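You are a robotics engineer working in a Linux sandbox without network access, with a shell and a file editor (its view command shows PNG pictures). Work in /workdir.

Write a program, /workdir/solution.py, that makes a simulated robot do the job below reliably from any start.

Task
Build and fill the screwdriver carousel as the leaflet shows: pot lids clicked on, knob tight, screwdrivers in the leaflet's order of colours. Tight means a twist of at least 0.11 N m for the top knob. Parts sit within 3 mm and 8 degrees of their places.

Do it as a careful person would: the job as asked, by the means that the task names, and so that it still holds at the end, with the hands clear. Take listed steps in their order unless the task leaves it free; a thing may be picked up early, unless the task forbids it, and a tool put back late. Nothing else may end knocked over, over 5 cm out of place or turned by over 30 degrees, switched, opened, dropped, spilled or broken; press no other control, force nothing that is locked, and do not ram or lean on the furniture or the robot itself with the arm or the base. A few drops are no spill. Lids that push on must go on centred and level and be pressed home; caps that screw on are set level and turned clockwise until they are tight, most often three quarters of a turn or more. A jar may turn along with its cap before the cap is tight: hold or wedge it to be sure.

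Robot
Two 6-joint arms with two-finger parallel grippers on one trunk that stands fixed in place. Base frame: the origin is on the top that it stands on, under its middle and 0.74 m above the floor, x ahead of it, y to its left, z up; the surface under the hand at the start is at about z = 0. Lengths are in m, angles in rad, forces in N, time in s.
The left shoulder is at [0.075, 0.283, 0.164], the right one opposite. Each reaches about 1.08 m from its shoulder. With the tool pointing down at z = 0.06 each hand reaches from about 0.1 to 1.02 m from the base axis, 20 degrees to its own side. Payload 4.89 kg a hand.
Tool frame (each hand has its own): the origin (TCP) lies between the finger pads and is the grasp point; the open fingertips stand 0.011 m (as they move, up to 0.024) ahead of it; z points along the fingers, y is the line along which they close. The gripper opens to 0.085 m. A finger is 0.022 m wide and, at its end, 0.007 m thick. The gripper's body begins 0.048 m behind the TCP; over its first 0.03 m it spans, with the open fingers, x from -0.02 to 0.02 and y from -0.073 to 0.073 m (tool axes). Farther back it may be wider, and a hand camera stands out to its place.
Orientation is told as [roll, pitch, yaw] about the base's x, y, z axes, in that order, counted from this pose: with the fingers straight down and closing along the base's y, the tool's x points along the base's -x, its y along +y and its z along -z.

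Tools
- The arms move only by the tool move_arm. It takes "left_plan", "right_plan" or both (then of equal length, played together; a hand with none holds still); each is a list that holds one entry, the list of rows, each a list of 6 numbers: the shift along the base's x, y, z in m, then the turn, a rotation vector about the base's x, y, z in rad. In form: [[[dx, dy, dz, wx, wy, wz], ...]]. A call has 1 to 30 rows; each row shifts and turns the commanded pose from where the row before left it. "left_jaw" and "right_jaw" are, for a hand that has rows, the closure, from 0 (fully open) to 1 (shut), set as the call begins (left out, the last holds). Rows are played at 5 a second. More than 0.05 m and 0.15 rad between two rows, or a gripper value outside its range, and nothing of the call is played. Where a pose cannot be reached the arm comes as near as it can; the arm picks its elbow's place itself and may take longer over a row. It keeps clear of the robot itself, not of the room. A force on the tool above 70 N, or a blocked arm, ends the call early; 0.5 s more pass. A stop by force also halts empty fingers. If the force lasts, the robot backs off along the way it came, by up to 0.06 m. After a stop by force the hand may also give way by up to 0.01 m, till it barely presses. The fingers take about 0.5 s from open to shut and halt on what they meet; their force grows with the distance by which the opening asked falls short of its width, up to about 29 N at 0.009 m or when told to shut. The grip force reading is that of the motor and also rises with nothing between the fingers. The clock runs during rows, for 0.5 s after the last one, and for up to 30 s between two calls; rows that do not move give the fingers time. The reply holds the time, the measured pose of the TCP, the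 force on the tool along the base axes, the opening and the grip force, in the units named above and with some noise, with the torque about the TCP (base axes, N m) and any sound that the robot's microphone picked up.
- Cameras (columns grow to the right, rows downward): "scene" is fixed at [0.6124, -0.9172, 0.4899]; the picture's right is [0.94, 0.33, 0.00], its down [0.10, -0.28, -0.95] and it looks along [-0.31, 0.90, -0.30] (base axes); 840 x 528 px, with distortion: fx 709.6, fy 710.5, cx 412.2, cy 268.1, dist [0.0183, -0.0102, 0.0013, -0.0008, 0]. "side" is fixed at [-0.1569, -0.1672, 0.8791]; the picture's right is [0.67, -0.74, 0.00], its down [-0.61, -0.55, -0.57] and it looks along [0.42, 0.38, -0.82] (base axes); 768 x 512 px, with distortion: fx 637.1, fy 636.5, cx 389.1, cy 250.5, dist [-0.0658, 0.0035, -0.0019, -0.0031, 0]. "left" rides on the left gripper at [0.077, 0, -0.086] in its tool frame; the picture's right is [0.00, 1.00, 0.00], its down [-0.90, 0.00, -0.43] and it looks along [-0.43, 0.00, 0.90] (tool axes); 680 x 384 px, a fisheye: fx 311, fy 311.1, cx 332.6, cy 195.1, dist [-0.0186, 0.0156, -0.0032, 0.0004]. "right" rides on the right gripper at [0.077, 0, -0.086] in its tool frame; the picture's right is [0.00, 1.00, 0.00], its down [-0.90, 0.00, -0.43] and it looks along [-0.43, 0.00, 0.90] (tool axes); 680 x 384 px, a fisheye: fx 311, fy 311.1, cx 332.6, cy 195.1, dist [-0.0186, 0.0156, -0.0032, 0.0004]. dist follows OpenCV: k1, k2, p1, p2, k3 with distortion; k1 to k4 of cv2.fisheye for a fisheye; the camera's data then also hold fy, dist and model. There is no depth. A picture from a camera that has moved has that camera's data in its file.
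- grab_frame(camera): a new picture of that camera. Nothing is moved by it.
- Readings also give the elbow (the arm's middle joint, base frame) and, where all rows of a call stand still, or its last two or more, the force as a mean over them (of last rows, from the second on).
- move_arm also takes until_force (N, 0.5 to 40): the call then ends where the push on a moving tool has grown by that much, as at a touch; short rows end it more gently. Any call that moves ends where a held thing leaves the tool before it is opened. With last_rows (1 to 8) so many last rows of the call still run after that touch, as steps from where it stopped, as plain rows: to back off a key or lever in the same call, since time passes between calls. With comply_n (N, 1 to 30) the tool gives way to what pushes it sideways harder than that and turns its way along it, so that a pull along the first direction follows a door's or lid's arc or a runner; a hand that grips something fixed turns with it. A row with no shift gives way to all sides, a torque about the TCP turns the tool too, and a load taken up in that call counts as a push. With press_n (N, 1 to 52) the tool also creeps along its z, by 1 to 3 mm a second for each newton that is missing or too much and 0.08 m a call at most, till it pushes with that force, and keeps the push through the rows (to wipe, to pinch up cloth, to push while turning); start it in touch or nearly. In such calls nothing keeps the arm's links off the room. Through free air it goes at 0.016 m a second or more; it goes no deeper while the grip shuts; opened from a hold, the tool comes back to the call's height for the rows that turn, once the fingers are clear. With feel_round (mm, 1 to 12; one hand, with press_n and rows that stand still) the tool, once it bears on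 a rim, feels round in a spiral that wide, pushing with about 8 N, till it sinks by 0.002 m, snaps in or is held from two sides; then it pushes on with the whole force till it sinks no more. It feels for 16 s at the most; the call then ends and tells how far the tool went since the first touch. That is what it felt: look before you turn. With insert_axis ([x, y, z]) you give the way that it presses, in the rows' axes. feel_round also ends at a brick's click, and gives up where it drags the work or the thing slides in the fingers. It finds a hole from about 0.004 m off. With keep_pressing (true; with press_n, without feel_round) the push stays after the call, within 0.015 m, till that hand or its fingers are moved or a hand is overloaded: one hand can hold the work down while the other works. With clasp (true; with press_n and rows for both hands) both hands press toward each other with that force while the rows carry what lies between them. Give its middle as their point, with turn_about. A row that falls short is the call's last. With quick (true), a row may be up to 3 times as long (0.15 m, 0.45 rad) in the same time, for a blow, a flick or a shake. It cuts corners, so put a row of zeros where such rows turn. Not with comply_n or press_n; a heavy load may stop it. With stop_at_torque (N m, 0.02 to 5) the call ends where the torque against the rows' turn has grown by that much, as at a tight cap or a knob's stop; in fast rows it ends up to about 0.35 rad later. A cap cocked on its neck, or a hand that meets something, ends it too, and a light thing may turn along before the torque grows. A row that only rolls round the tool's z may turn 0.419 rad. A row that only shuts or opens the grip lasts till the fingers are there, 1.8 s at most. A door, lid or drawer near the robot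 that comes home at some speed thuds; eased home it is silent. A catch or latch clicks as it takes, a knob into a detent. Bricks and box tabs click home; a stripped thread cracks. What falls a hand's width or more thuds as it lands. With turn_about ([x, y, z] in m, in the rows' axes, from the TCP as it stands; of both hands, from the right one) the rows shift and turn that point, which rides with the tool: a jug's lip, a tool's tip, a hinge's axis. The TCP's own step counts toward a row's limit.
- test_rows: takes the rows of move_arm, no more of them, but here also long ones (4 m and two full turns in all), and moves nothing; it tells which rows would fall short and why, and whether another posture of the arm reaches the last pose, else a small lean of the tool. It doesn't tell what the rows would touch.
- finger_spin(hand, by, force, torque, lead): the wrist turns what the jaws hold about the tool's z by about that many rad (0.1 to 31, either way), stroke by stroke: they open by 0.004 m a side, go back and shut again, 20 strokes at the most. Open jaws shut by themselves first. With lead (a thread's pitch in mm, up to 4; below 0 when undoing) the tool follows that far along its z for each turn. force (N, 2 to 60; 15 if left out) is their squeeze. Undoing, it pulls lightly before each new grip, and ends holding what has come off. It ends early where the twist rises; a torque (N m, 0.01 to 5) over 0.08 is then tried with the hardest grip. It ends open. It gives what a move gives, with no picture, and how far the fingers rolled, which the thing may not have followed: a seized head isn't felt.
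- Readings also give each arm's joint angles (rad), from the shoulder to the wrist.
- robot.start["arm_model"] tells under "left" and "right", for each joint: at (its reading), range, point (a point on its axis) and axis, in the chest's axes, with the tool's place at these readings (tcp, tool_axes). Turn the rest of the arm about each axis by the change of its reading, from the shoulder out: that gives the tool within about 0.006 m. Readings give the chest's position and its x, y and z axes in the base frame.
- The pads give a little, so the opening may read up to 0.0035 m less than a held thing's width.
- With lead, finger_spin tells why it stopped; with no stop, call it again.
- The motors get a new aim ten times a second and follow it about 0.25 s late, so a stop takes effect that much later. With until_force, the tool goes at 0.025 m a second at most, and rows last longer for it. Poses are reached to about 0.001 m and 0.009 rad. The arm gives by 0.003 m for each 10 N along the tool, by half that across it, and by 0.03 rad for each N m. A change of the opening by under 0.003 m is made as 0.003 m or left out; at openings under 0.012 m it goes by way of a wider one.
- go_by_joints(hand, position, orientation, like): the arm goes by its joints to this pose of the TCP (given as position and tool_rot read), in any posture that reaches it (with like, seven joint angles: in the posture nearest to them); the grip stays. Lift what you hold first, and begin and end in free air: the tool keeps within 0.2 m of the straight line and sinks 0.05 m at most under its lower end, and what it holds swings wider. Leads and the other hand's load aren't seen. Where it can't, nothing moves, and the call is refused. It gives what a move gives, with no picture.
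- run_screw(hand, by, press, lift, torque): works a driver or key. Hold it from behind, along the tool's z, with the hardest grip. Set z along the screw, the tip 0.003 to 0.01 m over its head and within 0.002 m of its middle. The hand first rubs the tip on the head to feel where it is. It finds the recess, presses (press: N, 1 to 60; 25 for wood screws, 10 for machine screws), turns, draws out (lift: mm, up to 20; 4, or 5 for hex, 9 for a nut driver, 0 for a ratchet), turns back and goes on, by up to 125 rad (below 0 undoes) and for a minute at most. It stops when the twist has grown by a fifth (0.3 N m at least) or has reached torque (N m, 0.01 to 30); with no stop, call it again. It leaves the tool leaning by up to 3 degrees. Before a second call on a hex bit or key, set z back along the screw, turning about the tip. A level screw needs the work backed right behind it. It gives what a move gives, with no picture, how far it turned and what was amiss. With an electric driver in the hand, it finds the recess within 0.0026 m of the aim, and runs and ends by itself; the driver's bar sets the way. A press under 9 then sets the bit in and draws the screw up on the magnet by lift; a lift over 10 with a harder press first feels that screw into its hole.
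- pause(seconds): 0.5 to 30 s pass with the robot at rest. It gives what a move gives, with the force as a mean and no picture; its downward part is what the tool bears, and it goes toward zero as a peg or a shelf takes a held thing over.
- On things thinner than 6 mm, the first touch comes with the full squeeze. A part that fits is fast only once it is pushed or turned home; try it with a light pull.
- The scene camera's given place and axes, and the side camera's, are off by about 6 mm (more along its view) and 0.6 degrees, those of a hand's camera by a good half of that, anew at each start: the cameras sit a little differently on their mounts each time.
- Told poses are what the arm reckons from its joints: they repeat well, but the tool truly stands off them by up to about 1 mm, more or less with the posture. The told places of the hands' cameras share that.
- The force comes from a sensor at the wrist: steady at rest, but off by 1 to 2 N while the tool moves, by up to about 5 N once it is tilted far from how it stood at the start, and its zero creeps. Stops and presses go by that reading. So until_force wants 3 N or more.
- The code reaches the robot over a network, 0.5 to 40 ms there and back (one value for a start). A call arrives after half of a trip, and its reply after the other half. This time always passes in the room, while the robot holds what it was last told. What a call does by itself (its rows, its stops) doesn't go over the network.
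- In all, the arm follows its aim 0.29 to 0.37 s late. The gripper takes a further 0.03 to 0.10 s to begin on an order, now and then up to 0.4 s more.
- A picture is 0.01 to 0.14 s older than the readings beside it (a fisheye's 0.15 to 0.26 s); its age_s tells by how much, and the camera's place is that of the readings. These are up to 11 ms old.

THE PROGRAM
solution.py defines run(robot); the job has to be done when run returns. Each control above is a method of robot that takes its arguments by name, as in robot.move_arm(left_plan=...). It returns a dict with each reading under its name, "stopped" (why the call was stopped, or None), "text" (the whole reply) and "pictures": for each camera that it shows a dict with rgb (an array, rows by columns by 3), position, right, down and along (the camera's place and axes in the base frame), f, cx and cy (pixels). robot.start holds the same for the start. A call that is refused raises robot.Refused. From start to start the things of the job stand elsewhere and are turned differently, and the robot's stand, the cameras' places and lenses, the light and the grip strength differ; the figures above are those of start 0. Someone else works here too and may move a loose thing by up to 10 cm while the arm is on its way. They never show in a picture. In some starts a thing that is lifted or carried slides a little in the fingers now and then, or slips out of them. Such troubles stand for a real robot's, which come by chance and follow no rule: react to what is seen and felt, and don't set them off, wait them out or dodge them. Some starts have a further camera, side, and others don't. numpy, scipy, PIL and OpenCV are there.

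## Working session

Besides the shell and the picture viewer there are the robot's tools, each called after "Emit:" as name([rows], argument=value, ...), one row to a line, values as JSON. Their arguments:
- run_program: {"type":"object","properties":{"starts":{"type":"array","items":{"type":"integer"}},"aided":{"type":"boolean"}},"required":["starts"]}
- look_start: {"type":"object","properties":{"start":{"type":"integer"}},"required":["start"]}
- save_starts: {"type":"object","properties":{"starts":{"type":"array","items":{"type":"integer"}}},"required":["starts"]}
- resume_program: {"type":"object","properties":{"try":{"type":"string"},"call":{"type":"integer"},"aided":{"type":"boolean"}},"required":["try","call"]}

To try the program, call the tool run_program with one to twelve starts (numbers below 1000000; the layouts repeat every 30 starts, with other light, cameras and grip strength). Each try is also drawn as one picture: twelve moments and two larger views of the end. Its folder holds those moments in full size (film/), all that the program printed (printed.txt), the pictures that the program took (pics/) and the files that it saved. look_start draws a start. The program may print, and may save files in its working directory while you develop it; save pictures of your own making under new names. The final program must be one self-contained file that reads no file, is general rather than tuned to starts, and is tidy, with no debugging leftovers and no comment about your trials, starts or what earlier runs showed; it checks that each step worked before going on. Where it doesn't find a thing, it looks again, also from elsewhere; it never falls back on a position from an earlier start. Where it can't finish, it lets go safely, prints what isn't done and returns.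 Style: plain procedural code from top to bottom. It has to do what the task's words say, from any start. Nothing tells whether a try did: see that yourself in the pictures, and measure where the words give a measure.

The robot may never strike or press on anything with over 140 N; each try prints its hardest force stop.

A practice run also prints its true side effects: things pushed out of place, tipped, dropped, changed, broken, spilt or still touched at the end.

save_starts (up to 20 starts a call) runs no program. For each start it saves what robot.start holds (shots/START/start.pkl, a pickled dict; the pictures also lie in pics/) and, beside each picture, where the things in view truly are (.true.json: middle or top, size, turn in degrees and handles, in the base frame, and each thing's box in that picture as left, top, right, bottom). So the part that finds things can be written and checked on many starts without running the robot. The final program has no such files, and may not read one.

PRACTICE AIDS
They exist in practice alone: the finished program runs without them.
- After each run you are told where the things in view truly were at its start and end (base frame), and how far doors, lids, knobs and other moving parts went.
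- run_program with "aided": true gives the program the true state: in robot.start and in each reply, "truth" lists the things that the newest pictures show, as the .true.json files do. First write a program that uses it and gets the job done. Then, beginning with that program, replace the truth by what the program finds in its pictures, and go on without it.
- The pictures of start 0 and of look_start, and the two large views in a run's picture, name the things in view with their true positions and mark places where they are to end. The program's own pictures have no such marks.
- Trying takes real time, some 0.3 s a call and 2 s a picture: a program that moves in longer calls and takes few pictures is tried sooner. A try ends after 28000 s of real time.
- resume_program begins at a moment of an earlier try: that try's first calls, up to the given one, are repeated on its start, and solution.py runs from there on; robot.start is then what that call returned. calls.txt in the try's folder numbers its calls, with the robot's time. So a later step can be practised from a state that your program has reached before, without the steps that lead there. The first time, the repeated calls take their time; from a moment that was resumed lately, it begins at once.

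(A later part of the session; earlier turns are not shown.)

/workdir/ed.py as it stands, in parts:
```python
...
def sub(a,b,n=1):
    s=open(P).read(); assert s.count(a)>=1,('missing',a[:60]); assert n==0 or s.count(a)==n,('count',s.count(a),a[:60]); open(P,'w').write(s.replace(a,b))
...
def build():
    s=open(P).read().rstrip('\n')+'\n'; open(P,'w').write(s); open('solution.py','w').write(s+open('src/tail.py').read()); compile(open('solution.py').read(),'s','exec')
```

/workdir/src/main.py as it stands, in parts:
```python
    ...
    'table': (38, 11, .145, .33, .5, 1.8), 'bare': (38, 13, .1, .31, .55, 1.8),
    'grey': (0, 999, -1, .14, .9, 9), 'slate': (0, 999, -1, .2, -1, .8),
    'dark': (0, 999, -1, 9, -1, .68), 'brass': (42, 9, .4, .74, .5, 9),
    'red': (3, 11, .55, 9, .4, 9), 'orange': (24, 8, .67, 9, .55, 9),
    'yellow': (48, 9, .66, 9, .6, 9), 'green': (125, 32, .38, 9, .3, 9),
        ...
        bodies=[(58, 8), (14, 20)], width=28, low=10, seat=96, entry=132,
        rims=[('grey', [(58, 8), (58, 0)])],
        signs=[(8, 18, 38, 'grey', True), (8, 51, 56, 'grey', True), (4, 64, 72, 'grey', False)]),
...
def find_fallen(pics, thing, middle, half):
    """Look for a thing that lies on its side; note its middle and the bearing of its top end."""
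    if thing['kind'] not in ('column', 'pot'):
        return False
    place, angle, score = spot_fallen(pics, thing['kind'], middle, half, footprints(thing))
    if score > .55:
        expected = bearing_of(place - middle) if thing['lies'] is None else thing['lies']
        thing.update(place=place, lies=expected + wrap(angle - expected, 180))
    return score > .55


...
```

```bash
cd /workdir && sed -n 720,1200p src/main.py; cat src/tail.py; cat ed.py
```

```text
            cost += (np.maximum(10 - gaps(spheres, known), 0) ** 2).sum()
            if pose is tcp:
                cost += 1.5 * max(10 - gaps(spheres, vague).min(initial=10), 0)
        choices.append((cost, heading, tilt))
    return min(choices)


def grip_offset(width, low, tilt):
    """The way from the TCP to a point that lies so far below the fingertips, in the tool's frame."""
    slope = np.radians(tilt)
    height = low + fingertip(width) * np.cos(slope) + 11 * np.sin(slope)
    return lean(0, tilt).T @ [12 * np.sin(slope), 0, -height]


def raising_offsets(kind):
    """For each backward tilt, the way from the TCP to the middle of a lying part that is to be raised upright."""
    part, offsets = PARTS[kind], {}
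    radius, length = part['bodies'][0]
    for tilt in (-50, -42, -34):
        ahead = (lean(0, tilt) @ grip_offset(part['width'], part['low'] - length / 2, tilt + 90))[0]
        below = (lean(0, -tilt) @ grip_offset(part['width'], 1.5 - radius, -tilt))[2]
        offsets[tilt] = lean(0, tilt).T @ [ahead, 0, below]
    return offsets


# ---------------------------------------------------------------- handling

def holding(width):
    return abs(S['width'] - width + 1) < 3.5 and S['reply']['right_grip_force'] > 5


def close_on(place, offset, width, tilt):
    """Lower the open fingers round a part and shut them; it will be carried at the given tilt."""
    tcp = place - lean(S['heading'], S['tilt']) @ offset
    move(level(tcp, S['aim'][2]))
    if not sink(tcp[2]) and S['tcp'][2] > tcp[2] + 3:
        raise RuntimeError('the fingers met something')
    move(level(S['aim'], max(S['aim'][2], S['tcp'][2])))
    set_jaws(0)
    if not holding(width):
        set_jaws(width + 11)
        raise RuntimeError('the grip missed')
    S['hold'] = {'offset': S['axes'].T @ (place - S['tcp']) * [1, 0, 1], 'width': width, 'tilt': tilt,
                 'home': (S['tcp'], S['heading'], S['tilt'])}
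    S['failed'].clear()


def let_go():
    move(level(S['aim'], S['tcp'][2]))
    set_jaws(S['hold']['width'] + 9)
    S['hold'] = None


def set_down(tcp, heading, tilt):
    """Lower the held part onto the table, with the hand at about this pose, and let go."""
    travel(level(S['centre'] + 80 * unit(bearing_of(tcp - S['centre'])), clear_height()), heading, tilt)
    move(level(tcp, max(tcp[2] + 130, S['aim'][2] - 55)))
    sink(tcp[2] - 3)
    let_go()


def grip_standing(thing, top):
    kind, part = thing['kind'], PARTS[thing['kind']]
    opening = part['width'] + 11
    # Parts that go far down the spindle are held aslant, so that the palm passes the spindle's top.
    tilts = [28] if kind in ('bearing', 'turntable') else [0, 10, 20, 30]
    offsets = {tilt: grip_offset(part['width'], part['low'], tilt) for tilt in tilts}
    _, heading, tilt = plan(thing['place'], offsets, opening, top, thing)
    tcp = thing['place'] - lean(heading, tilt) @ offsets[tilt]
    S['failed'].append((heading, tilt))
    travel(level(tcp, clear_height()), heading, tilt, opening)
    if refresh(look()):
        S['failed'].pop()
        raise RuntimeError('something was moved')
    if not sink(tcp[2] + part['bodies'][-1][1] - part['low'] + 20):
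        raise RuntimeError('something is in the way')
    pic = look()
    place, score = spot([pic], kind, thing['place'], 9)
    place = measure(pic, kind, place if score > .2 else thing['place'])
    if place is None:
        search(thing)
        raise RuntimeError('it was not at its place')
    thing['place'] = place
    close_on(place, offsets[tilt], part['width'], tilt)


def lay_clear(thing, top):
    """Move a lying part to where the turntable stood, turned so that the hand can raise it there."""
    radius, length = PARTS[thing['kind']]['bodies'][0]
    clear, grips = level(S['clear'], radius), []
    for width, turn in ((2 * radius, 0), (length, 90)):
        offsets = {tilt: grip_offset(width, 1.5 - radius, tilt) for tilt in (0, 15, 30)}
        cost, heading, tilt = plan(thing['place'], offsets, width + 11, top, thing, None, thing['lies'] + turn + np.array([0, 180]))
        grips.append((cost + turn / 5, heading, tilt, width, offsets[tilt]))
    _, heading, tilt, width, offset = min(grips, key=lambda grip: grip[0])
    turns = []
    for turn in range(0, 360, 15):
        cost, landing, _ = plan(clear, {tilt: offset}, width + 11, top, thing, None, [heading + turn])
        cost += plan(clear, raising_offsets(thing['kind']), 2 * radius + 11, top, thing, None, [thing['lies'] + turn])[0]
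        turns.append((cost, turn, landing))
    _, turn, landing = min(turns)
    S['failed'].append((heading, tilt))
    travel(level(thing['place'] - lean(heading, tilt) @ offset, top), heading, tilt, width + 11)
    close_on(thing['place'], offset, width, tilt)
    rise(top)
    set_down(clear - lean(landing, tilt) @ offset, landing, tilt)
    thing.update(place=clear, lies=thing['lies'] + turn)


def grip_fallen(thing, top):
    """Grip a lying part with the hand leaning over its top end, so that a quarter turn raises it."""
    kind, width, last = thing['kind'], PARTS[thing['kind']]['width'], thing['place']
    pics = [view_from(level(last + 30 * unit(angle), 270), -80, -15) for angle in (10, 190)]
    if not find_fallen(pics, thing, last, 30):
        search(thing)
        raise RuntimeError('it was not at its place')
    offsets = raising_offsets(kind)
    cost, heading, tilt = plan(thing['place'], offsets, width + 11, top, thing, None, [thing['lies']])
    if cost > 60 and apart(thing['place'], S['clear']) > 15:
        lay_clear(thing, top)
        raise RuntimeError('it lay awkwardly')
    S['failed'].append((heading, tilt))
    travel(level(thing['place'] - lean(heading, tilt) @ offsets[tilt], top), heading, tilt, width + 11)
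    half = PARTS[kind]['bodies'][0][1] / 2 * unit(heading)
    close_on(thing['place'] - half, offsets[tilt] - lean(heading, tilt).T @ half, width, tilt + 90)


def pick(thing):
    """Find a part, grip it and lift it clear."""
    if thing['place'] is None:
        search(thing)
    top = max(clear_height(), PARTS[thing['kind']]['low'] + 160)
    if thing['lies'] is None:
        grip_standing(thing, top)
    else:
        grip_fallen(thing, top)
    if thing['kind'] == 'turntable':
        S['clear'] = thing['place']
    rise(top)
    move(level(S['centre'] + 80 * unit(bearing_of(thing['place'] - S['centre'])), clear_height()))


def sight_line():
    """The direction from the camera to the held part's grip, in the hand's level frame (forward, left, up)."""
    middle = (PARTS[S['step']]['low'] + 6) * UP
    line = lean(0, S['hold']['tilt']) @ (S['hold']['offset'] - S['camera'][0]) + middle
    return line / np.linalg.norm(line)


def see_hold(pic):
    """Follow a part that slides in the fingers; its shift along the line of sight shows poorly and counts little."""
    hold, upright = S['hold'], lean(0, S['hold']['tilt']).T
    if S['step'] in COLOURS:
        return
    if S['step'] not in SEATS:
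        pic = dict(pic, clear=np.ones_like(pic['clear']))

    def pose(shift):
        return pic['tcp'] + pic['tool'] @ (hold['offset'] + upright @ shift), pic['tool'] @ upright

    shift, share = fit(pic, S['step'], pose, SLIDES, [2, 1, 4])
    sight = sight_line()
    weighted = sight * [1, 0, 4]
    shift = (shift - sight * np.clip(shift @ weighted / (sight @ weighted), -3.5, 3.5)) * [1, 0, 1]
    if share > .35 and np.linalg.norm(shift) > .9:
        hold['offset'] = hold['offset'] + upright @ shift


def target_of(kind):
    return socket(kind, COLOURS.index(kind) if kind in COLOURS else S['done'].count(kind))


def held_place():
    return S['tcp'] + S['axes'] @ S['hold']['offset']


def tcp_for(place):
    return place - lean(S['heading'], S['hold']['tilt']) @ S['hold']['offset']


def feel_into(target, kind):
    """Lower the held part into its seat; where it meets the rim, lift it and try a little to one side."""
    part, hold = PARTS[kind], S['hold']
    play = 3 if kind in COLOURS else 1.3
    nudges = [play * size * unit(S['heading'] + angle) for size, angle in
              ((0, 0), (1, 0), (1, 180), (1, 90), (1, 270), (2, 0), (2, 180))]
    for _ in range(12):
        move(level(tcp_for(target + nudges[0]), S['aim'][2]))
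        if sink(tcp_for(target - 8 * UP)[2]):
            break
        if held_place()[2] < min((part['seat'] + part['entry']) / 2, part['seat'] + 20):
            return
        offset = hold['offset']
        if kind not in COLOURS:
            see_hold(look())
            sunk, sight = held_place()[2] - part['entry'], sight_line()
            if 1.2 < sunk < 15:
                hold['offset'] = hold['offset'] + lean(0, hold['tilt']).T @ [min(-sight[0] / sight[2], 1), 0, -1] * sunk
        if np.linalg.norm(hold['offset'] - offset) < 1:
            nudges.append(nudges.pop(0))
        rise(max(tcp_for(level(target, part['entry'] + 4))[2], S['tcp'][2] + 3))
    raise RuntimeError('it did not go into its seat')


def put(thing):
    """Carry the held part to the carousel, feel it into its seat and let go."""
    kind, part, hold = thing['kind'], PARTS[thing['kind']], S['hold']
    opening = part['width'] + 9
    if kind == COLOURS[0]:
        S['turn'] = 135 + wrap(S['turn'] - 135, 45)
    inward = bearing_of(S['centre'] - target_of(kind)) if kind in ['pot', 'lid'] + COLOURS else None
    _, heading, tilt = plan(target_of(kind), {hold['tilt']: hold['offset']}, opening, clear_height(), thing, inward)
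    travel(level(S['centre'], clear_height()), heading, tilt)
    pic = next(carousel_views(), None)
    if pic is None:
        raise RuntimeError('the carousel was not seen')
    see_hold(pic)
    travel(level(target_of(kind) - lean(heading, tilt) @ hold['offset'], clear_height()), heading, tilt)
    target = target_of(kind)
    if inward is not None:
        sink(tcp_for(level(target, part['entry'] + (25 if kind in COLOURS else 45)))[2])
        pic = look()
        see_hold(pic)
        see_carousel(pic)
        target = target_of(kind)
        if kind == 'lid':
            pot = measure(pic, 'pot', level(target, PARTS['pot']['seat']))
            if pot is None:
                raise RuntimeError('the pot was not seen')
            target = level(pot, part['seat'])
    feel_into(target, kind)
    let_go()


def in_place(thing):
    """Look whether a part sits in its seat; if it stands just beside it, note that place."""
    kind = thing['kind']
    for pic in carousel_views():
        place, shown = measure(pic, kind, target_of(kind)), presence(pic, kind, target_of(kind))
        if place is not None and kind in ('pot', 'lid') and shown > .4:
            thing['place'] = place
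            if apart(place, target_of(kind)) < 2.2:
                return True
        elif shown > .7 or (kind == 'column' and place is not None):
            return True
    return False


def press_lid(thing):
    """Press the lid home with the shut fingertips, harder step by step until it snaps."""
    place, top = target_of('lid'), 9 + fingertip(0)
    _, heading, _ = plan(place, {0: top * UP}, 0, clear_height(), thing, S['heading'])
    travel(level(place, clear_height()), heading, 0, 0)
    sink(place[2] + top - 5)
    if S['tcp'][2] > place[2] + top + 1.3:
        raise RuntimeError('the lid sits on the rim')
    while not S['snapped'] and S['force'][2] < 50 and S['aim'][2] > place[2] + top - 30:
        move(S['aim'] - 2 * UP)
    move(level(S['aim'], place[2] + top + 10), step=5)
    if not S['snapped']:
        raise LookupError('the lid did not click')


def tighten_knob():
    """Spin the knob down its thread, then turn it on in small steps until the wrist feels enough twist."""
    place = target_of('knob')
    grip = place - lean(0, 0) @ grip_offset(PARTS['knob']['width'], PARTS['knob']['low'], 0)
    travel(level(grip, clear_height()), S['heading'], 0, 40)
    sink(grip[2])
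    for _ in range(4):
        record(S['robot'].finger_spin(hand='right', by=20, force=20, torque=.15, lead=.8))
        take_aim()
        if S['reply']['stopped']:
            break
    move(level(place, S['aim'][2]), 90, 0)
    free = S['reply']['right_wrist_torque'][2]
    set_jaws(0)
    # Leaning on the knob keeps the foot from turning along.
    move(S['aim'] - 2.5 * UP)
    twists = [0]
    while len(twists) < 20 and min(twists[-2:]) < .16:
        move(S['aim'], S['heading'] - 1.5)
        twists.append(S['reply']['right_wrist_torque'][2] - free)
    move(S['aim'] + 2.5 * UP)
    set_jaws(40)
    if min(twists[-2:]) < .16 and np.mean(twists[-8:]) < .125:
        raise LookupError('the knob did not get tight')


def bring(thing):
    """Take a part to its seat and tell whether it is there; after a trouble the hand is left empty."""
    try:
        pick(thing)
        put(thing)
    except RuntimeError:
        if not S['hold']:
            raise
        if holding(S['hold']['width']):
            with suppress(RuntimeError):
                set_down(*S['hold']['home'])
        if S['hold'] and holding(S['hold']['width']):
            raise LookupError('the part could not be put back')
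        lost, S['hold'] = S['hold'], None
        if not (lost and apart(S['tcp'], S['centre']) < 75 and in_place(thing)):
            raise
        return True
    # A part that was felt all the way down the spindle cannot be anywhere else.
    return PARTS[thing['kind']]['entry'] == 132 or in_place(thing)


def build_step(kind):
    """Fit one part, trying again after any trouble."""
    thing = next(thing for thing in S['loose'] if thing['kind'] == kind)
    S.update(step=kind, failed=[], snapped=False)
    reason = 'it does not sit in its place'
    for _ in range(12):
        try:
            if bring(thing):
                if kind == 'lid':
                    press_lid(thing)
                if kind == 'knob':
                    tighten_knob()
                break
        except RuntimeError as trouble:
            reason = trouble
    else:
        raise LookupError(reason)
    S['loose'] = [other for other in S['loose'] if other is not thing]
    S['done'].append(kind)


def run(robot):
    chest = np.array(robot.start['chest position'])
    left, right = (1000 * (chest + robot.start['arm_model'][hand]['point'][0]) for hand in ('left', 'right'))
    S.update(robot=robot, shoulder=right, mount=np.zeros(6), table=None, step=None, centre=WORK_MIDDLE, turn=0., hold=None, snapped=False,
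             loose=[], done=[], failed=[], block={},
             fixed=[(left[0], left[1], 78, 240), (0, 0, 66, 110), (0, 0, 30, 900)])
    record(robot.start)
    take_aim()
    try:
        park_left_arm()
        get_bearings()
        for kind in STEPS:
            build_step(kind)
    except (RuntimeError, LookupError, robot.Refused) as trouble:
        print('Not done: %s (%s).' % (', '.join(STEPS[len(S['done']):]), trouble))
    rise(260)


# ======== development tail ========
import pickle as _pk, time as _tm, traceback as _tb
np.set_printoptions(precision=1, suppress=True, linewidth=220)
_L = open('log.txt', 'a'); _D = {'pics': [], 'n': 0, 'calls': 0, 'truth': {}}
def _log(*a): print(' '.join(map(str, a)).replace("'", ''), file=_L, flush=True)
_NAMES = {'foot': 'carousel foot', 'turntable': 'lower turntable', 'disc': 'holder disc', 'bearing': 'thrust bearing', 'pot': 'screw pot', 'column': 'column', 'lid': 'lid', 'knob': 'knob'}
def _true(kind, place):
    name = _NAMES.get(kind, kind + ' screwdriver')
    c = [t for t in _D.get('last', []) if name in t['name'] and not (kind == 'pot' and 'lid' in t['name'])]
    if not c: return None
    t = min(c, key=lambda t: apart(np.array(t['centre']) * 1e3, place))
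    return t
def _terr(kind, place):
    t = _true(kind, place)
    if t is None: return ''
    return 'ERR %s z0 %.0f tilt %s yaw %s' % (place[:2] - np.array(t['centre'][:2]) * 1e3, t['foot_top_z'][0] * 1e3, t.get('tilt'), t.get('yaw'))
def _wrap(name, after):
    f = globals()[name]
    def g(*a, **k):
        try: r = f(*a, **k)
        except Exception as e:
            if name in ('pick', 'put', 'search', 'press_lid', 'tighten_knob', 'get_bearings'): _log('!!', name, type(e).__name__, str(e)[:200])
            if not isinstance(e, (RuntimeError, LookupError)) or isinstance(e, (KeyError, IndexError)): _log(_tb.format_exc())
            raise
        after(r, *a, **k); return r
    globals()[name] = g
def _rec(r, reply):
    _D['calls'] += 1
    if reply.get('truth'): _D['last'] = reply['truth'] if isinstance(reply['truth'], list) else reply['truth'].get('things', [])
    ex = [l for l in reply['text'].split('\n') if l.startswith(('heard', 'fingers rolled', 'strokes'))]
    st = (reply['stopped'] or '')
    if ex or (st and "row's line" not in st): _log('   *', ex, st[:160])
def _mv(r, to, heading=None, tilt=None, width=None, step=40, touch=None):
    _log('   mv c%d t%.0f' % (_D['calls'] + _D['n'] - 1, S['reply']['t']), np.array(to), 'h%.0f/%.0f' % (S['heading'], S['tilt']), 'd', S['tcp'] - to, 'F', S['force'], 'Tz', S['reply']['right_wrist_torque'][2], 'w%.1f' % S['width'], '' if r else 'TOUCH', _held())
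_look0 = look
def look():
    rb = S['robot']; g = rb.grab_frame
    class P:
        def grab_frame(self, **k):
            r = g(**k); _D['last'] = r.get('truth') or []
            if isinstance(_D['last'], dict): _D['last'] = _D['last'].get('things', [])
            return r
    S['robot'] = P()
    try: pic = _look0()
    finally: S['robot'] = rb
    pic['n'] = _D['n']; _D['n'] += 1
    _D['pics'].append(dict({k: pic[k] for k in ('width', 'tcp', 'tool', 'f', 'fy', 'cx', 'cy', 'dist', 'n')}, png=cv2.imencode('.png', pic['rgb'])[1], mount=S['mount'], hold=S['hold'] and dict(S['hold']), centre=S['centre'], turn=S['turn'], done=list(S['done']), step=S['step'], truth=_D['last'], loose=[dict(t) for t in S['loose']]))
    _log('  pic', pic['n'])
    return pic
_fit0 = fit
def fit(*a):
    r = _fit0(*a); _D['share'] = r[1]; _D.setdefault('fits', []).append((str(r[0]).strip('[]').split(), round(float(r[1]), 2))); return r
_wrap('record', _rec); _wrap('move', _mv)
_wrap('set_jaws', lambda r, w: _log('   jaws', w, '->%.1f' % S['width'], S['reply']['right_grip_force'], S['tcp'], 'F', S['force']))
_wrap('measure', lambda r, pic, kind, place: _log('  measure', kind, place, '->', r if r is None else r - place, 'share %.2f' % _D['share'], '' if r is None else _terr(kind, r)))
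_wrap('see_hold', lambda r, pic: _log('  hold', _D['fits'][-1], lean(0, S['hold']['tilt']) @ S['hold']['offset'], _held()))
_wrap('in_place', lambda r, thing: _log('  in_place', r, '%.2f' % _D['presence']))
_pres0 = presence
def presence(*a):
    _D['presence'] = r = _pres0(*a); return r
_sink0 = sink
def sink(h):
    r = _sink0(h)
    if S['hold'] and not r: _log('  touch %.1f' % held_place()[2], 'F', S['force'], _held())
    return r
_D['presence'] = -1
def _held():
    if not S.get('hold'): return ''
    p = S['tcp'] + S['axes'] @ S['hold']['offset']; t = _true(S['step'], p)
    if t is None: return ''
    e = lean(S['heading'], 0) @ DOWN; d = e.T @ (np.r_[t['centre'][:2], t['foot_top_z'][0]] * 1e3 - p)
    return 'HELD %s tilt %s' % (d, t.get('tilt')) if np.linalg.norm(d) < 40 else 'HELD gone'
_wrap('see_carousel', lambda r, pic: _log('  carousel', r, S['centre'], 'turn %.2f' % S['turn']))
_wrap('calibrate', lambda r, *a: _log('  calib', S['mount'][:3], (S['mount'][3:] * 100).round(), r))
_spot0 = spot
def spot(*a):
    r = _spot0(*a); _D['score'] = r[1]; return r
_wrap('find', lambda r, pics, thing, middle, half, least: _log('  find', thing['kind'], r, thing['place'], '%.2f' % _D['score'], len(pics)))
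def _plan(r, place, offsets, width, top, skip=None, liked=None, headings=None):
    if headings is not None and len(offsets) == 1 or headings is not None and apart(place, S['clear']) < .01: return
    cost, *r = r
    axes = lean(*r); tcp = place - axes @ offsets[r[1]]; hand = hand_spheres(width)
    sp = np.r_[np.c_[tcp + hand[:, :3] @ axes.T, hand[:, 3]], np.c_[wrist(tcp, axes)[0], 3 * [60]]]
    P = posts(skip); g = gaps(sp, P); o = g.argsort()[:2]
    _log('  plan', place, 'h%.0f/%.0f cost %.0f' % (*r, cost), 'gaps', [(round(g[i]), P[i].round().astype(int).tolist()) for i in o].__repr__().replace('np.', ''), 'vague %.0f' % gaps(sp, S['surroundings']).min(), 'spare %.0f' % wrist(level(tcp, top), axes)[2])
_wrap('plan', _plan)
_wrap('spot_fallen', lambda r, *a: _log('  fallen', r[0], r[1], '%.2f' % r[2], _terr(a[1], r[0])))
for _n in ('lay_clear', 'pick', 'put', 'search', 'press_lid', 'tighten_knob', 'get_bearings'):
    _wrap(_n, lambda r, *a, _n=_n: _log(' ok', _n))
_step0 = build_step
def build_step(kind):
    _log('== STEP', kind, 't', S['reply']['t'], 'call', _D['calls'] + _D['n'] - 1); _step0(kind)
_run0 = run
def run(robot):
    t0 = _tm.time()
    try: _run0(robot)
    finally:
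        _log('END', S['done'], 't', S['reply']['t'], 'real %.0f' % (_tm.time() - t0))
        _pk.dump(dict(pics=_D['pics'], S={k: v for k, v in S.items() if k not in ('robot', 'reply')}), open('dev.pkl', 'wb'))
import re
P='src/main.py'
def sub(a,b,n=1):
    s=open(P).read(); assert s.count(a)>=1,('missing',a[:60]); assert n==0 or s.count(a)==n,('count',s.count(a),a[:60]); open(P,'w').write(s.replace(a,b))
def fn(name,code):
    """replace a top-level function (or delete it with code='')"""
    s=open(P).read(); m=re.search(r'^def %s\(.*?(?=^(?:def |# -----)|\Z)'%name,s,re.S|re.M); assert m,name
    open(P,'w').write(s[:m.start()]+(code.strip('\n')+'\n\n\n' if code else '')+s[m.end():])
def before(name,code):
    s=open(P).read(); m=re.search(r'^def %s\('%name,s,re.M); assert m,name
    open(P,'w').write(s[:m.start()]+code.strip('\n')+'\n\n\n'+s[m.start():])
def build():
    s=open(P).read().rstrip('\n')+'\n'; open(P,'w').write(s); open('solution.py','w').write(s+open('src/tail.py').read()); compile(open('solution.py').read(),'s','exec')
```

```bash
cd /workdir && python3 - <<'E'
from ed import *
sub("""    'grey': (0, 999, -1, .14, .9, 9), 'slate': (0, 999, -1, .2, -1, .8),
    'dark': (0, 999, -1, 9, -1, .68), 'brass': (42, 9, .4, .74, .5, 9),
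""","""    'grey': (0, 999, -1, .14, .9, 9), 'pale': (0, 999, -1, .14, .6, 9),
    'slate': (0, 999, -1, .2, -1, .8), 'dark': (0, 999, -1, 9, -1, .68), 'brass': (42, 9, .4, .74, .5, 9),
""")
sub("rims=[('grey', [(58, 8), (58, 0)])],","rims=[('pale', [(57.8, 8)]), (None, [(58, 7.5), (58, .3)])],")
sub("""    if score > .55:
        expected""","""    if score > .65:
        expected""")
sub("return score > .55","return score > .65")
sub("loose=[], done=[], failed=[], block={},","loose=[], done=[], failed=[], block={}, clear=None,")
build()
E
cat exp1.py; cat lv.sh; ls runs
```

```text
def build_step(kind):
    if S.get('over'): return
    S['over'] = True
    things = [t for t in S['loose'] if t['kind'] in COLOURS + ['column', 'knob']]
    for round_ in range(3):
        for thing in list(things):
            kind = thing['kind']; S.update(step=kind, failed=[])
            _log('== STEP', kind, 'call', _D['calls'] + _D['n'] - 1)
            try:
                pick(thing)
                up = tcp_for(thing['place'])
                move(level(up, up[2] + 125))
                if not sink(up[2] - 1) and S['tcp'][2] > up[2] + 12: _log('!! missed on return')
                set_jaws(PARTS[kind]['width'] + 11); S['hold'] = None
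            except LookupError: things.remove(thing)
            except RuntimeError as e:
                if S['hold']:
                    S['hold'] = None; last = thing['place']
                    pics = [view_from(level(.75 * last + .25 * WORK_MIDDLE + 70 * unit(a), 360), -80, -15) for a in (0, 120, 240)]
                    _log('!! DROP', kind, last, 'pics', pics[0]['n'], _true(kind, last))
                    if not find(pics, thing, last, 140, .45): things.remove(thing); thing['place'] = None
# brief view of a log: no plain moves, no failed finds
grep -v -E "^   mv|^  pic|False \[|^ ok |jaws|carousel True" runs/$1*/log.txt | sed 's/ gaps \[/ /; s/  */ /g' | cut -c1-${2:-170}
003_start0
004_start0
005_start1
006_start0
006_start1
006_start10
006_start11
006_start2
006_start3
006_start4
006_start5
006_start6
006_start7
006_start8
006_start9
007_start0
008_start0
009_start0
010_start0
011_start0
012_start0
013_start0
014_start0
015_start0
016_start0
016_start1
016_start2
017_start10
017_start22
017_start3
017_start4
017_start5
017_start6
017_start7
017_start8
017_start9
018_start0
018_start1
018_start5
018_start9
```

Emit:
run_program(starts=[11,12,13,14,15,16,17,18,19,20,21,23], aided=true)

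```text
start 11: the program ran to its end; ended at 447 s after 199 calls; force stops 0; side effects: none; picture: runs/019_start11/film.png
truly, at the start (base frame, m): carousel foot middle [0.265, 0.12, 0.066], turned -91.0 degrees; thrust bearing middle [0.272, 0.453, 0.005], turned -159.0 degrees; lower turntable middle [0.44, 0.02, 0.013], turned -90.0 degrees; screw pot middle [0.114, 0.006, 0.012], turned -74.0 degrees; screw pot middle [0.106, 0.093, 0.012], turned 156.0 degrees; screw pot middle [0.46, 0.208, 0.012], turned -34.0 degrees; column middle [0.56, -0.099, 0.025], turned 104.0 degrees; holder disc middle [0.439, 0.322, 0.01], turned -2.0 degrees; red screwdriver middle [0.26, 0.352, 0.06], turned -92.0 degrees; orange screwdriver middle [0.214, 0.311, 0.06], turned -92.0 degrees; yellow screwdriver middle [0.257, 0.268, 0.06], turned -92.0 degrees; green screwdriver middle [0.217, 0.395, 0.06], turned -92.0 degrees; teal screwdriver middle [0.261, 0.394, 0.06], turned -92.0 degrees; blue screwdriver middle [0.216, 0.353, 0.06], turned -92.0 degrees; purple screwdriver middle [0.258, 0.31, 0.06], turned -92.0 degrees; pink screwdriver middle [0.213, 0.269, 0.06], turned -92.0 degrees
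truly, at the end (base frame, m): carousel foot middle [0.265, 0.12, 0.066], turned -91.0 degrees; thrust bearing middle [0.272, 0.453, 0.005], turned -159.0 degrees; lower turntable middle [0.44, 0.02, 0.013], turned -90.0 degrees; screw pot middle [0.114, 0.006, 0.012], turned -74.0 degrees; screw pot middle [0.106, 0.093, 0.012], turned 156.0 degrees; screw pot middle [0.46, 0.208, 0.012], turned -34.0 degrees; column middle [0.56, -0.099, 0.025], turned 104.0 degrees; holder disc middle [0.439, 0.322, 0.01], turned -2.0 degrees; red screwdriver middle [0.262, 0.349, 0.06], turned -93.0 degrees; orange screwdriver middle [0.216, 0.309, 0.06], turned -93.0 degrees; yellow screwdriver middle [0.257, 0.265, 0.06], turned -93.0 degrees; green screwdriver middle [0.219, 0.393, 0.06], turned -91.0 degrees; teal screwdriver middle [0.264, 0.39, 0.06], turned -89.0 degrees; blue screwdriver middle [0.218, 0.351, 0.06], turned -93.0 degrees; purple screwdriver middle [0.259, 0.307, 0.06], turned -93.0 degrees; pink screwdriver middle [0.214, 0.267, 0.06], turned -93.0 degrees
Not done: bearing, turntable, pot, pot, pot, lid, lid, lid, column, disc, knob, green, yellow, orange, red, pink, purple, blue, teal (it was not at its place).

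start 12: the simulator could not run this start; take another

start 13: the program ran to its end; ended at 1354 s after 612 calls; force stops 0; side effects: none; picture: runs/019_start13/film.png
truly, at the start (base frame, m): carousel foot middle [0.295, 0.128, 0.066], turned -89.0 degrees; thrust bearing middle [0.48, 0.322, 0.005], turned 172.0 degrees; lower turntable middle [0.462, 0.083, 0.013], turned -3.0 degrees; screw pot middle [0.097, -0.086, 0.012], turned 85.0 degrees; screw pot middle [0.169, -0.031, 0.012], turned -52.0 degrees; screw pot middle [0.385, -0.032, 0.012], turned -146.0 degrees; column middle [0.493, -0.048, 0.025], turned -57.0 degrees; holder disc middle [0.346, 0.331, 0.01], turned 17.0 degrees; red screwdriver middle [0.17, 0.213, 0.06], turned -128.0 degrees; orange screwdriver middle [0.11, 0.201, 0.06], turned -122.0 degrees; yellow screwdriver middle [0.124, 0.142, 0.06], turned -123.0 degrees; green screwdriver middle [0.155, 0.272, 0.06], turned -124.0 degrees; teal screwdriver middle [0.192, 0.248, 0.06], turned -131.0 degrees; blue screwdriver middle [0.132, 0.236, 0.06], turned -127.0 degrees; purple screwdriver middle [0.147, 0.177, 0.06], turned -123.0 degrees; pink screwdriver middle [0.087, 0.166, 0.06], turned -124.0 degrees
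truly, at the end (base frame, m): carousel foot middle [0.295, 0.128, 0.066], turned -90.0 degrees; thrust bearing middle [0.295, 0.128, 0.017], turned 136.0 degrees; lower turntable middle [0.294, 0.128, 0.034], turned 28.0 degrees; screw pot middle [0.314, 0.09, 0.037], turned 175.0 degrees; screw pot middle [0.251, 0.13, 0.037], turned -104.0 degrees; screw pot middle [0.318, 0.165, 0.037], turned 99.0 degrees; column middle [0.294, 0.128, 0.072], turned 50.0 degrees; holder disc middle [0.294, 0.128, 0.106], turned 10.0 degrees; red screwdriver middle [0.302, 0.084, 0.12], turned -63.0 degrees; orange screwdriver middle [0.268, 0.091, 0.12], turned -113.0 degrees; yellow screwdriver middle [0.25, 0.12, 0.12], turned -147.0 degrees; green screwdriver middle [0.257, 0.153, 0.12], turned 104.0 degrees; teal screwdriver middle [0.287, 0.172, 0.12], turned 169.0 degrees; blue screwdriver middle [0.321, 0.164, 0.12], turned 75.0 degrees; purple screwdriver middle [0.338, 0.136, 0.12], turned 65.0 degrees; pink screwdriver middle [0.331, 0.102, 0.12], turned -85.0 degrees

start 14: the program did not end by itself; ended at 58 s after 34 calls; force stops 0; side effects: none; picture: runs/019_start14/film.png
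truly, at the start (base frame, m): carousel foot middle [0.273, 0.177, 0.066], turned -91.0 degrees; thrust bearing middle [0.301, 0.465, 0.005], turned 51.0 degrees; lower turntable middle [0.444, 0.114, 0.013], turned -97.0 degrees; screw pot middle [0.124, -0.005, 0.012], turned -142.0 degrees; screw pot middle [0.28, 0.024, 0.012], turned -125.0 degrees; screw pot middle [0.121, 0.114, 0.012], turned 169.0 degrees; column middle [0.538, -0.027, 0.025], turned 168.0 degrees; holder disc middle [0.399, 0.342, 0.01], turned -166.0 degrees; red screwdriver middle [0.227, 0.384, 0.06], turned -106.0 degrees; orange screwdriver middle [0.173, 0.356, 0.06], turned -106.0 degrees; yellow screwdriver middle [0.204, 0.304, 0.06], turned -106.0 degrees; green screwdriver middle [0.197, 0.437, 0.06], turned -106.0 degrees; teal screwdriver middle [0.239, 0.425, 0.06], turned -106.0 degrees; blue screwdriver middle [0.185, 0.396, 0.06], turned -106.0 degrees; purple screwdriver middle [0.216, 0.344, 0.06], turned -106.0 degrees; pink screwdriver middle [0.162, 0.316, 0.06], turned -106.0 degrees
truly, at the end (base frame, m): carousel foot middle [0.273, 0.177, 0.066], turned -91.0 degrees; thrust bearing middle [0.301, 0.465, 0.005], turned 51.0 degrees; lower turntable middle [0.444, 0.114, 0.013], turned -97.0 degrees; screw pot middle [0.124, -0.005, 0.012], turned -142.0 degrees; screw pot middle [0.28, 0.024, 0.012], turned -125.0 degrees; screw pot middle [0.121, 0.114, 0.012], turned 169.0 degrees; column middle [0.538, -0.027, 0.025], turned 168.0 degrees; holder disc middle [0.399, 0.342, 0.01], turned -166.0 degrees; red screwdriver middle [0.227, 0.384, 0.06], turned -106.0 degrees; orange screwdriver middle [0.173, 0.356, 0.06], turned -106.0 degrees; yellow screwdriver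 middle [0.204, 0.304, 0.06], turned -106.0 degrees; green screwdriver middle [0.197, 0.437, 0.06], turned -106.0 degrees; teal screwdriver middle [0.239, 0.425, 0.06], turned -106.0 degrees; blue screwdriver middle [0.185, 0.396, 0.06], turned -106.0 degrees; purple screwdriver middle [0.216, 0.344, 0.06], turned -106.0 degrees; pink screwdriver middle [0.162, 0.316, 0.06], turned -106.0 degrees

start 15: the simulator could not run this start; take another

start 16: the program ran to its end; ended at 1280 s after 582 calls; force stops 0; side effects: none; picture: runs/019_start16/film.png
truly, at the start (base frame, m): carousel foot middle [0.231, 0.11, 0.066], turned -88.0 degrees; thrust bearing middle [0.423, 0.229, 0.005], turned -57.0 degrees; lower turntable middle [0.393, 0.06, 0.013], turned -90.0 degrees; screw pot middle [0.359, 0.226, 0.012], turned -162.0 degrees; screw pot middle [0.151, -0.056, 0.012], turned 14.0 degrees; screw pot middle [0.3, 0.238, 0.012], turned 179.0 degrees; column middle [0.357, -0.044, 0.025], turned -70.0 degrees; holder disc middle [0.386, 0.391, 0.01], turned -14.0 degrees; red screwdriver middle [0.226, 0.342, 0.06], turned -101.0 degrees; orange screwdriver middle [0.175, 0.309, 0.06], turned -101.0 degrees; yellow screwdriver middle [0.21, 0.26, 0.06], turned -101.0 degrees; green screwdriver middle [0.192, 0.392, 0.06], turned -101.0 degrees; teal screwdriver middle [0.235, 0.383, 0.06], turned -101.0 degrees; blue screwdriver middle [0.183, 0.351, 0.06], turned -101.0 degrees; purple screwdriver middle [0.218, 0.301, 0.06], turned -101.0 degrees; pink screwdriver middle [0.166, 0.268, 0.06], turned -101.0 degrees
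truly, at the end (base frame, m): carousel foot middle [0.232, 0.11, 0.066], turned -88.0 degrees; thrust bearing middle [0.232, 0.11, 0.017], turned -132.0 degrees; lower turntable middle [0.232, 0.11, 0.034], turned -84.0 degrees; screw pot middle [0.257, 0.074, 0.037], turned -57.0 degrees; screw pot middle [0.189, 0.105, 0.037], turned -60.0 degrees; screw pot middle [0.249, 0.15, 0.037], turned 41.0 degrees; column middle [0.232, 0.11, 0.072], turned -20.0 degrees; holder disc middle [0.231, 0.109, 0.106], turned -8.0 degrees; red screwdriver middle [0.225, 0.065, 0.12], turned -50.0 degrees; orange screwdriver middle [0.195, 0.083, 0.12], turned -95.0 degrees; yellow screwdriver middle [0.187, 0.116, 0.12], turned -150.0 degrees; green screwdriver middle [0.204, 0.146, 0.12], turned 76.0 degrees; teal screwdriver middle [0.237, 0.154, 0.12], turned 168.0 degrees; blue screwdriver middle [0.267, 0.137, 0.12], turned 55.0 degrees; purple screwdriver middle [0.276, 0.103, 0.12], turned 45.0 degrees; pink screwdriver middle [0.258, 0.074, 0.12], turned -5.0 degrees

start 17: the simulator could not run this start; take another

start 18: the program ran to its end; ended at 1302 s after 592 calls; force stops 0; side effects: none; picture: runs/019_start18/film.png
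truly, at the start (base frame, m): carousel foot middle [0.282, 0.124, 0.066], turned -94.0 degrees; thrust bearing middle [0.493, 0.206, 0.005], turned -107.0 degrees; lower turntable middle [0.449, 0.09, 0.013], turned -89.0 degrees; screw pot middle [0.085, 0.001, 0.012], turned -85.0 degrees; screw pot middle [0.301, -0.042, 0.012], turned -76.0 degrees; screw pot middle [0.125, 0.104, 0.012], turned -135.0 degrees; column middle [0.349, -0.003, 0.025], turned -3.0 degrees; holder disc middle [0.442, 0.345, 0.01], turned 169.0 degrees; red screwdriver middle [0.336, 0.329, 0.06], turned -93.0 degrees; orange screwdriver middle [0.289, 0.29, 0.06], turned -93.0 degrees; yellow screwdriver middle [0.331, 0.245, 0.06], turned -93.0 degrees; green screwdriver middle [0.295, 0.374, 0.06], turned -93.0 degrees; teal screwdriver middle [0.338, 0.371, 0.06], turned -93.0 degrees; blue screwdriver middle [0.292, 0.332, 0.06], turned -93.0 degrees; purple screwdriver middle [0.333, 0.287, 0.06], turned -93.0 degrees; pink screwdriver middle [0.287, 0.248, 0.06], turned -93.0 degrees
truly, at the end (base frame, m): carousel foot middle [0.282, 0.124, 0.066], turned -94.0 degrees; thrust bearing middle [0.281, 0.124, 0.017], turned -134.0 degrees; lower turntable middle [0.282, 0.124, 0.034], turned -64.0 degrees; screw pot middle [0.243, 0.105, 0.037], turned 128.0 degrees; screw pot middle [0.318, 0.1, 0.037], turned 69.0 degrees; screw pot middle [0.285, 0.168, 0.037], turned 18.0 degrees; column middle [0.282, 0.124, 0.072], turned -104.0 degrees; holder disc middle [0.282, 0.124, 0.106], turned 169.0 degrees; red screwdriver middle [0.273, 0.08, 0.12], turned -37.0 degrees; orange screwdriver middle [0.245, 0.098, 0.12], turned -82.0 degrees; yellow screwdriver middle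 [0.237, 0.132, 0.12], turned -121.0 degrees; green screwdriver middle [0.256, 0.161, 0.12], turned 144.0 degrees; teal screwdriver middle [0.29, 0.168, 0.12], turned -174.0 degrees; blue screwdriver middle [0.319, 0.149, 0.12], turned 104.0 degrees; purple screwdriver middle [0.325, 0.115, 0.12], turned 59.0 degrees; pink screwdriver middle [0.307, 0.087, 0.12], turned 8.0 degrees

start 19: the simulator could not run this start; take another

start 20: the simulator could not run this start; take another

start 21: the program ran to its end; ended at 1259 s after 567 calls; force stops 0; side effects: none; picture: runs/019_start21/film.png
truly, at the start (base frame, m): carousel foot middle [0.28, 0.115, 0.066], turned -90.0 degrees; thrust bearing middle [0.214, 0.432, 0.005], turned -139.0 degrees; lower turntable middle [0.458, 0.065, 0.013], turned -92.0 degrees; screw pot middle [0.269, -0.027, 0.012], turned 49.0 degrees; screw pot middle [0.204, -0.064, 0.012], turned -100.0 degrees; screw pot middle [0.421, -0.048, 0.012], turned 135.0 degrees; column middle [0.463, 0.169, 0.025], turned -136.0 degrees; holder disc middle [0.412, 0.289, 0.01], turned 6.0 degrees; red screwdriver middle [0.294, 0.313, 0.06], turned -93.0 degrees; orange screwdriver middle [0.248, 0.273, 0.06], turned -93.0 degrees; yellow screwdriver middle [0.289, 0.229, 0.06], turned -93.0 degrees; green screwdriver middle [0.252, 0.357, 0.06], turned -93.0 degrees; teal screwdriver middle [0.296, 0.355, 0.06], turned -93.0 degrees; blue screwdriver middle [0.25, 0.315, 0.06], turned -93.0 degrees; purple screwdriver middle [0.292, 0.271, 0.06], turned -93.0 degrees; pink screwdriver middle [0.245, 0.231, 0.06], turned -93.0 degrees
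truly, at the end (base frame, m): carousel foot middle [0.28, 0.115, 0.066], turned -90.0 degrees; thrust bearing middle [0.28, 0.115, 0.017], turned 88.0 degrees; lower turntable middle [0.28, 0.115, 0.034], turned -51.0 degrees; screw pot middle [0.32, 0.099, 0.037], turned -170.0 degrees; screw pot middle [0.273, 0.158, 0.037], turned 111.0 degrees; screw pot middle [0.246, 0.087, 0.037], turned -111.0 degrees; column middle [0.28, 0.115, 0.072], turned -130.0 degrees; holder disc middle [0.28, 0.115, 0.106], turned 1.0 degrees; red screwdriver middle [0.281, 0.07, 0.12], turned -23.0 degrees; orange screwdriver middle [0.249, 0.082, 0.12], turned -79.0 degrees; yellow screwdriver middle [0.235, 0.114, 0.12], turned -118.0 degrees; green screwdriver middle [0.247, 0.146, 0.12], turned 158.0 degrees; teal screwdriver middle [0.279, 0.159, 0.12], turned 37.0 degrees; blue screwdriver middle [0.311, 0.147, 0.12], turned 109.0 degrees; purple screwdriver middle [0.325, 0.115, 0.12], turned 118.0 degrees; pink screwdriver middle [0.312, 0.083, 0.12], turned 12.0 degrees

start 23: the program ran to its end; ended at 638 s after 327 calls; force stops 0; side effects: none; picture: runs/019_start23/film.png
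truly, at the start (base frame, m): carousel foot middle [0.224, 0.115, 0.066], turned 88.0 degrees; thrust bearing middle [0.428, 0.239, 0.005], turned -153.0 degrees; lower turntable middle [0.452, 0.056, 0.013], turned -92.0 degrees; screw pot middle [0.397, 0.174, 0.012], turned 59.0 degrees; screw pot middle [0.338, 0.051, 0.012], turned -172.0 degrees; screw pot middle [0.2, -0.057, 0.012], turned -132.0 degrees; column middle [0.565, -0.101, 0.025], turned 92.0 degrees; holder disc middle [0.412, 0.427, 0.01], turned 112.0 degrees; red screwdriver middle [0.293, 0.324, 0.06], turned -103.0 degrees; orange screwdriver middle [0.24, 0.293, 0.06], turned -103.0 degrees; yellow screwdriver middle [0.273, 0.242, 0.06], turned -103.0 degrees; green screwdriver middle [0.259, 0.375, 0.06], turned -103.0 degrees; teal screwdriver middle [0.302, 0.365, 0.06], turned -103.0 degrees; blue screwdriver middle [0.25, 0.334, 0.06], turned -103.0 degrees; purple screwdriver middle [0.283, 0.283, 0.06], turned -103.0 degrees; pink screwdriver middle [0.23, 0.253, 0.06], turned -103.0 degrees
truly, at the end (base frame, m): carousel foot middle [0.224, 0.115, 0.066], turned 88.0 degrees; thrust bearing middle [0.224, 0.115, 0.017], turned -164.0 degrees; lower turntable middle [0.224, 0.115, 0.034], turned -30.0 degrees; screw pot middle [0.202, 0.077, 0.037], turned 116.0 degrees; screw pot middle [0.268, 0.115, 0.037], turned 57.0 degrees; screw pot middle [0.202, 0.153, 0.037], turned 79.0 degrees; column middle [0.565, -0.101, 0.025], turned 92.0 degrees; holder disc middle [0.412, 0.427, 0.01], turned 112.0 degrees; red screwdriver middle [0.293, 0.324, 0.06], turned -103.0 degrees; orange screwdriver middle [0.24, 0.293, 0.06], turned -103.0 degrees; yellow screwdriver middle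 [0.273, 0.242, 0.06], turned -103.0 degrees; green screwdriver middle [0.259, 0.375, 0.06], turned -103.0 degrees; teal screwdriver middle [0.302, 0.365, 0.06], turned -103.0 degrees; blue screwdriver middle [0.25, 0.334, 0.06], turned -103.0 degrees; purple screwdriver middle [0.283, 0.283, 0.06], turned -103.0 degrees; pink screwdriver middle [0.23, 0.253, 0.06], turned -103.0 degrees
Not done: column, disc, knob, green, yellow, orange, red, pink, purple, blue, teal (it was not found).
```

```bash
cd /workdir; ls runs/019_start14; cat runs/019_start14/printed.txt | tail -20; tail -5 runs/019_start14/calls.txt | cut -c1-200; tail -12 runs/019_start14/log.txt | cut -c1-220; echo ------; sh lv.sh 019_start11 | head -70
```

```text
calls.txt
film
film.png
log.txt
pics
printed.txt
solution.py
30 52.8 s move_arm
31 52.8 s grab_frame
32 56.5 s move_arm
33 57.9 s move_arm
34 57.9 s grab_frame
  calib [-0.7  3.1  4.5] [ 40. -16. -44.] (array([272.2, 177. ,   0. ]), np.float64(0.20621940029040603))
  find turntable True [442. 114.   0.] 1.00 12
  find disc True [398. 342.   0.] 0.99 12
  find green True [196.  437.5   6. ] 0.28 12
  find yellow True [203.5 304.    6. ] 0.83 12
  find orange True [172. 355.   6.] 0.57 12
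  find red True [227.5 383.5   6. ] 0.74 12
  find pink True [160.  314.5   6. ] 0.61 12
  find purple True [215.5 344.5   6. ] 0.79 12
  find blue True [182.5 397.    6. ] 0.66 12
  find teal True [239.5 425.5   6. ] 0.65 12
  find column True [538.  -27.5   0. ] 0.63 12
------
 calib [-0.5 0.2 6.7] [ 0. 10. 40.] (array([264.8, 119.8, 0. ]), np.float64(0.1861120372157959))
 find turntable True [438. 18. 0.] 1.00 12
 find disc True [442. 322. 0.] 0.96 12
 find green True [215.5 395.5 6. ] 0.34 12
 find yellow True [257.5 263.5 6. ] 0.79 12
 find orange True [215.5 310. 6. ] 0.52 12
 find red True [260.5 350.5 6. ] 0.74 12
 find pink True [214. 268. 6.] 0.87 12
 find purple True [259. 310. 6.] 0.82 12
 find blue True [215.5 353.5 6. ] 0.73 12
 find teal True [260.5 394. 6. ] 0.71 12
 find column True [437.5 196. 0. ] 0.30 12
 find pot True [106. 92.5 0. ] 0.95 12
 find pot True [460. 208. 0.] 0.93 12
 find pot True [115. 7. 0.] 0.88 12
 find lid True [193. -2. 0.] 0.98 12
 find lid True [ 94. 152.5 0. ] 0.95 12
 find lid True [457. 149.5 0. ] 0.94 12
 find bearing True [271. 452.5 0. ] 0.58 12
 find knob True [331. -26. 0.] 1.00 12
== STEP bearing t 60.1 call 34
 plan [271. 452.5 0. ] h130/28 cost 943 (-13, [260, 394, 31, 44]), (-7, [260, 394, 8, 114])] vague 63 spare 37
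!! pick RuntimeError something is in the way
 plan [271. 452.5 0. ] h105/28 cost 1215 (-11, [260, 394, 8, 114]), (-8, [260, 394, 31, 44])] vague 72 spare 73
 measure bearing [272.5 452.5 0. ] -> [-0.6 -0.4 0. ] share 0.55 ERR [-0.1 -0.9] z0 0 tilt 0 yaw -159.0
!! pick RuntimeError the fingers met something
 plan [271.9 452.1 0. ] h130/28 cost 1269 (-13, [260, 394, 31, 44]), (-8, [260, 394, 8, 114])] vague 63 spare 37
 measure bearing [271.9 452.1 0. ] -> [0.1 0.5 0. ] share 0.77 ERR [ 0. -0.5] z0 0 tilt 0 yaw -159.0
!! pick RuntimeError the fingers met something
 plan [272. 452.5 0. ] h75/28 cost 1280 (-15, [260, 394, 8, 114]), (-6, [260, 350, 8, 114])] vague 72 spare 87
 measure bearing [272. 452.5 0. ] -> None share 0.23 
 find bearing True [272. 452.5 0. ] 0.82 3
!! pick RuntimeError it was not at its place
 plan [272. 452.5 0. ] h105/28 cost 1507 (-11, [260, 394, 8, 114]), (-9, [260, 394, 31, 44])] vague 72 spare 73
 measure bearing [272. 452.5 0. ] -> [ 0.1 -0.6 0. ] share 0.59 ERR [ 0.2 -1. ] z0 0 tilt 0 yaw -159.0
!! pick RuntimeError the fingers met something
 plan [272.2 452. 0. ] h130/28 cost 1575 (-13, [260, 394, 31, 44]), (-8, [260, 394, 8, 114])] vague 63 spare 37
 measure bearing [272.2 452. 0. ] -> [-0.3 0.6 0. ] share 0.76 ERR [-0.1 -0.4] z0 0 tilt 0 yaw -159.0
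!! pick RuntimeError the fingers met something
 plan [271.9 452.6 0. ] h75/28 cost 1578 (-15, [260, 394, 8, 114]), (-5, [260, 350, 8, 114])] vague 72 spare 88
 measure bearing [271.9 452.6 0. ] -> None share 0.18 
 find bearing True [271.9 452.6 0. ] 0.84 3
!! pick RuntimeError it was not at its place
 plan [271.9 452.6 0. ] h50/28 cost 1615 (-13, [216, 396, 8, 114]), (-12, [260, 394, 8, 114])] vague 63 spare 74
 measure bearing [271.9 452.6 0. ] -> None share 0.07 
 find bearing True [271.9 451.1 0. ] 0.85 3
!! pick RuntimeError it was not at its place
 plan [271.9 451.1 0. ] h130/28 cost 1888 (-13, [260, 394, 31, 44]), (-9, [260, 394, 8, 114])] vague 64 spare 38
 measure bearing [273.4 451.1 0. ] -> [-1.1 1.4 0. ] share 0.76 ERR [ 0.3 -0.6] z0 0 tilt 0 yaw -159.0
!! pick RuntimeError the fingers met something
 plan [272.3 452.4 0. ] h105/28 cost 1813 (-12, [260, 394, 8, 114]), (-9, [260, 394, 31, 44])] vague 72 spare 73
 measure bearing [272.3 453.9 0. ] -> [-0.4 -1.9 0. ] share 0.60 ERR [-0.1 -0.9] z0 0 tilt 0 yaw -159.0
!! pick RuntimeError the fingers met something
 plan [271.9 452.1 0. ] h75/28 cost 1896 (-15, [260, 394, 8, 114]), (-5, [260, 350, 8, 114])] vague 73 spare 88
 measure bearing [271.9 452.1 0. ] -> None share 0.22 
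 find bearing True [271.9 452.1 0. ] 0.82 3
!! pick RuntimeError it was not at its place
 plan [271.9 452.1 0. ] h50/28 cost 1952 (-13, [216, 396, 8, 114]), (-13, [260, 394, 8, 114])] vague 63 spare 75
 measure bearing [271.9 452.1 0. ] -> None share 0.10 
 find bearing True [271.9 452.1 0. ] 0.87 3
!! pick RuntimeError it was not at its place
END [] t 446.7 real 1032
```

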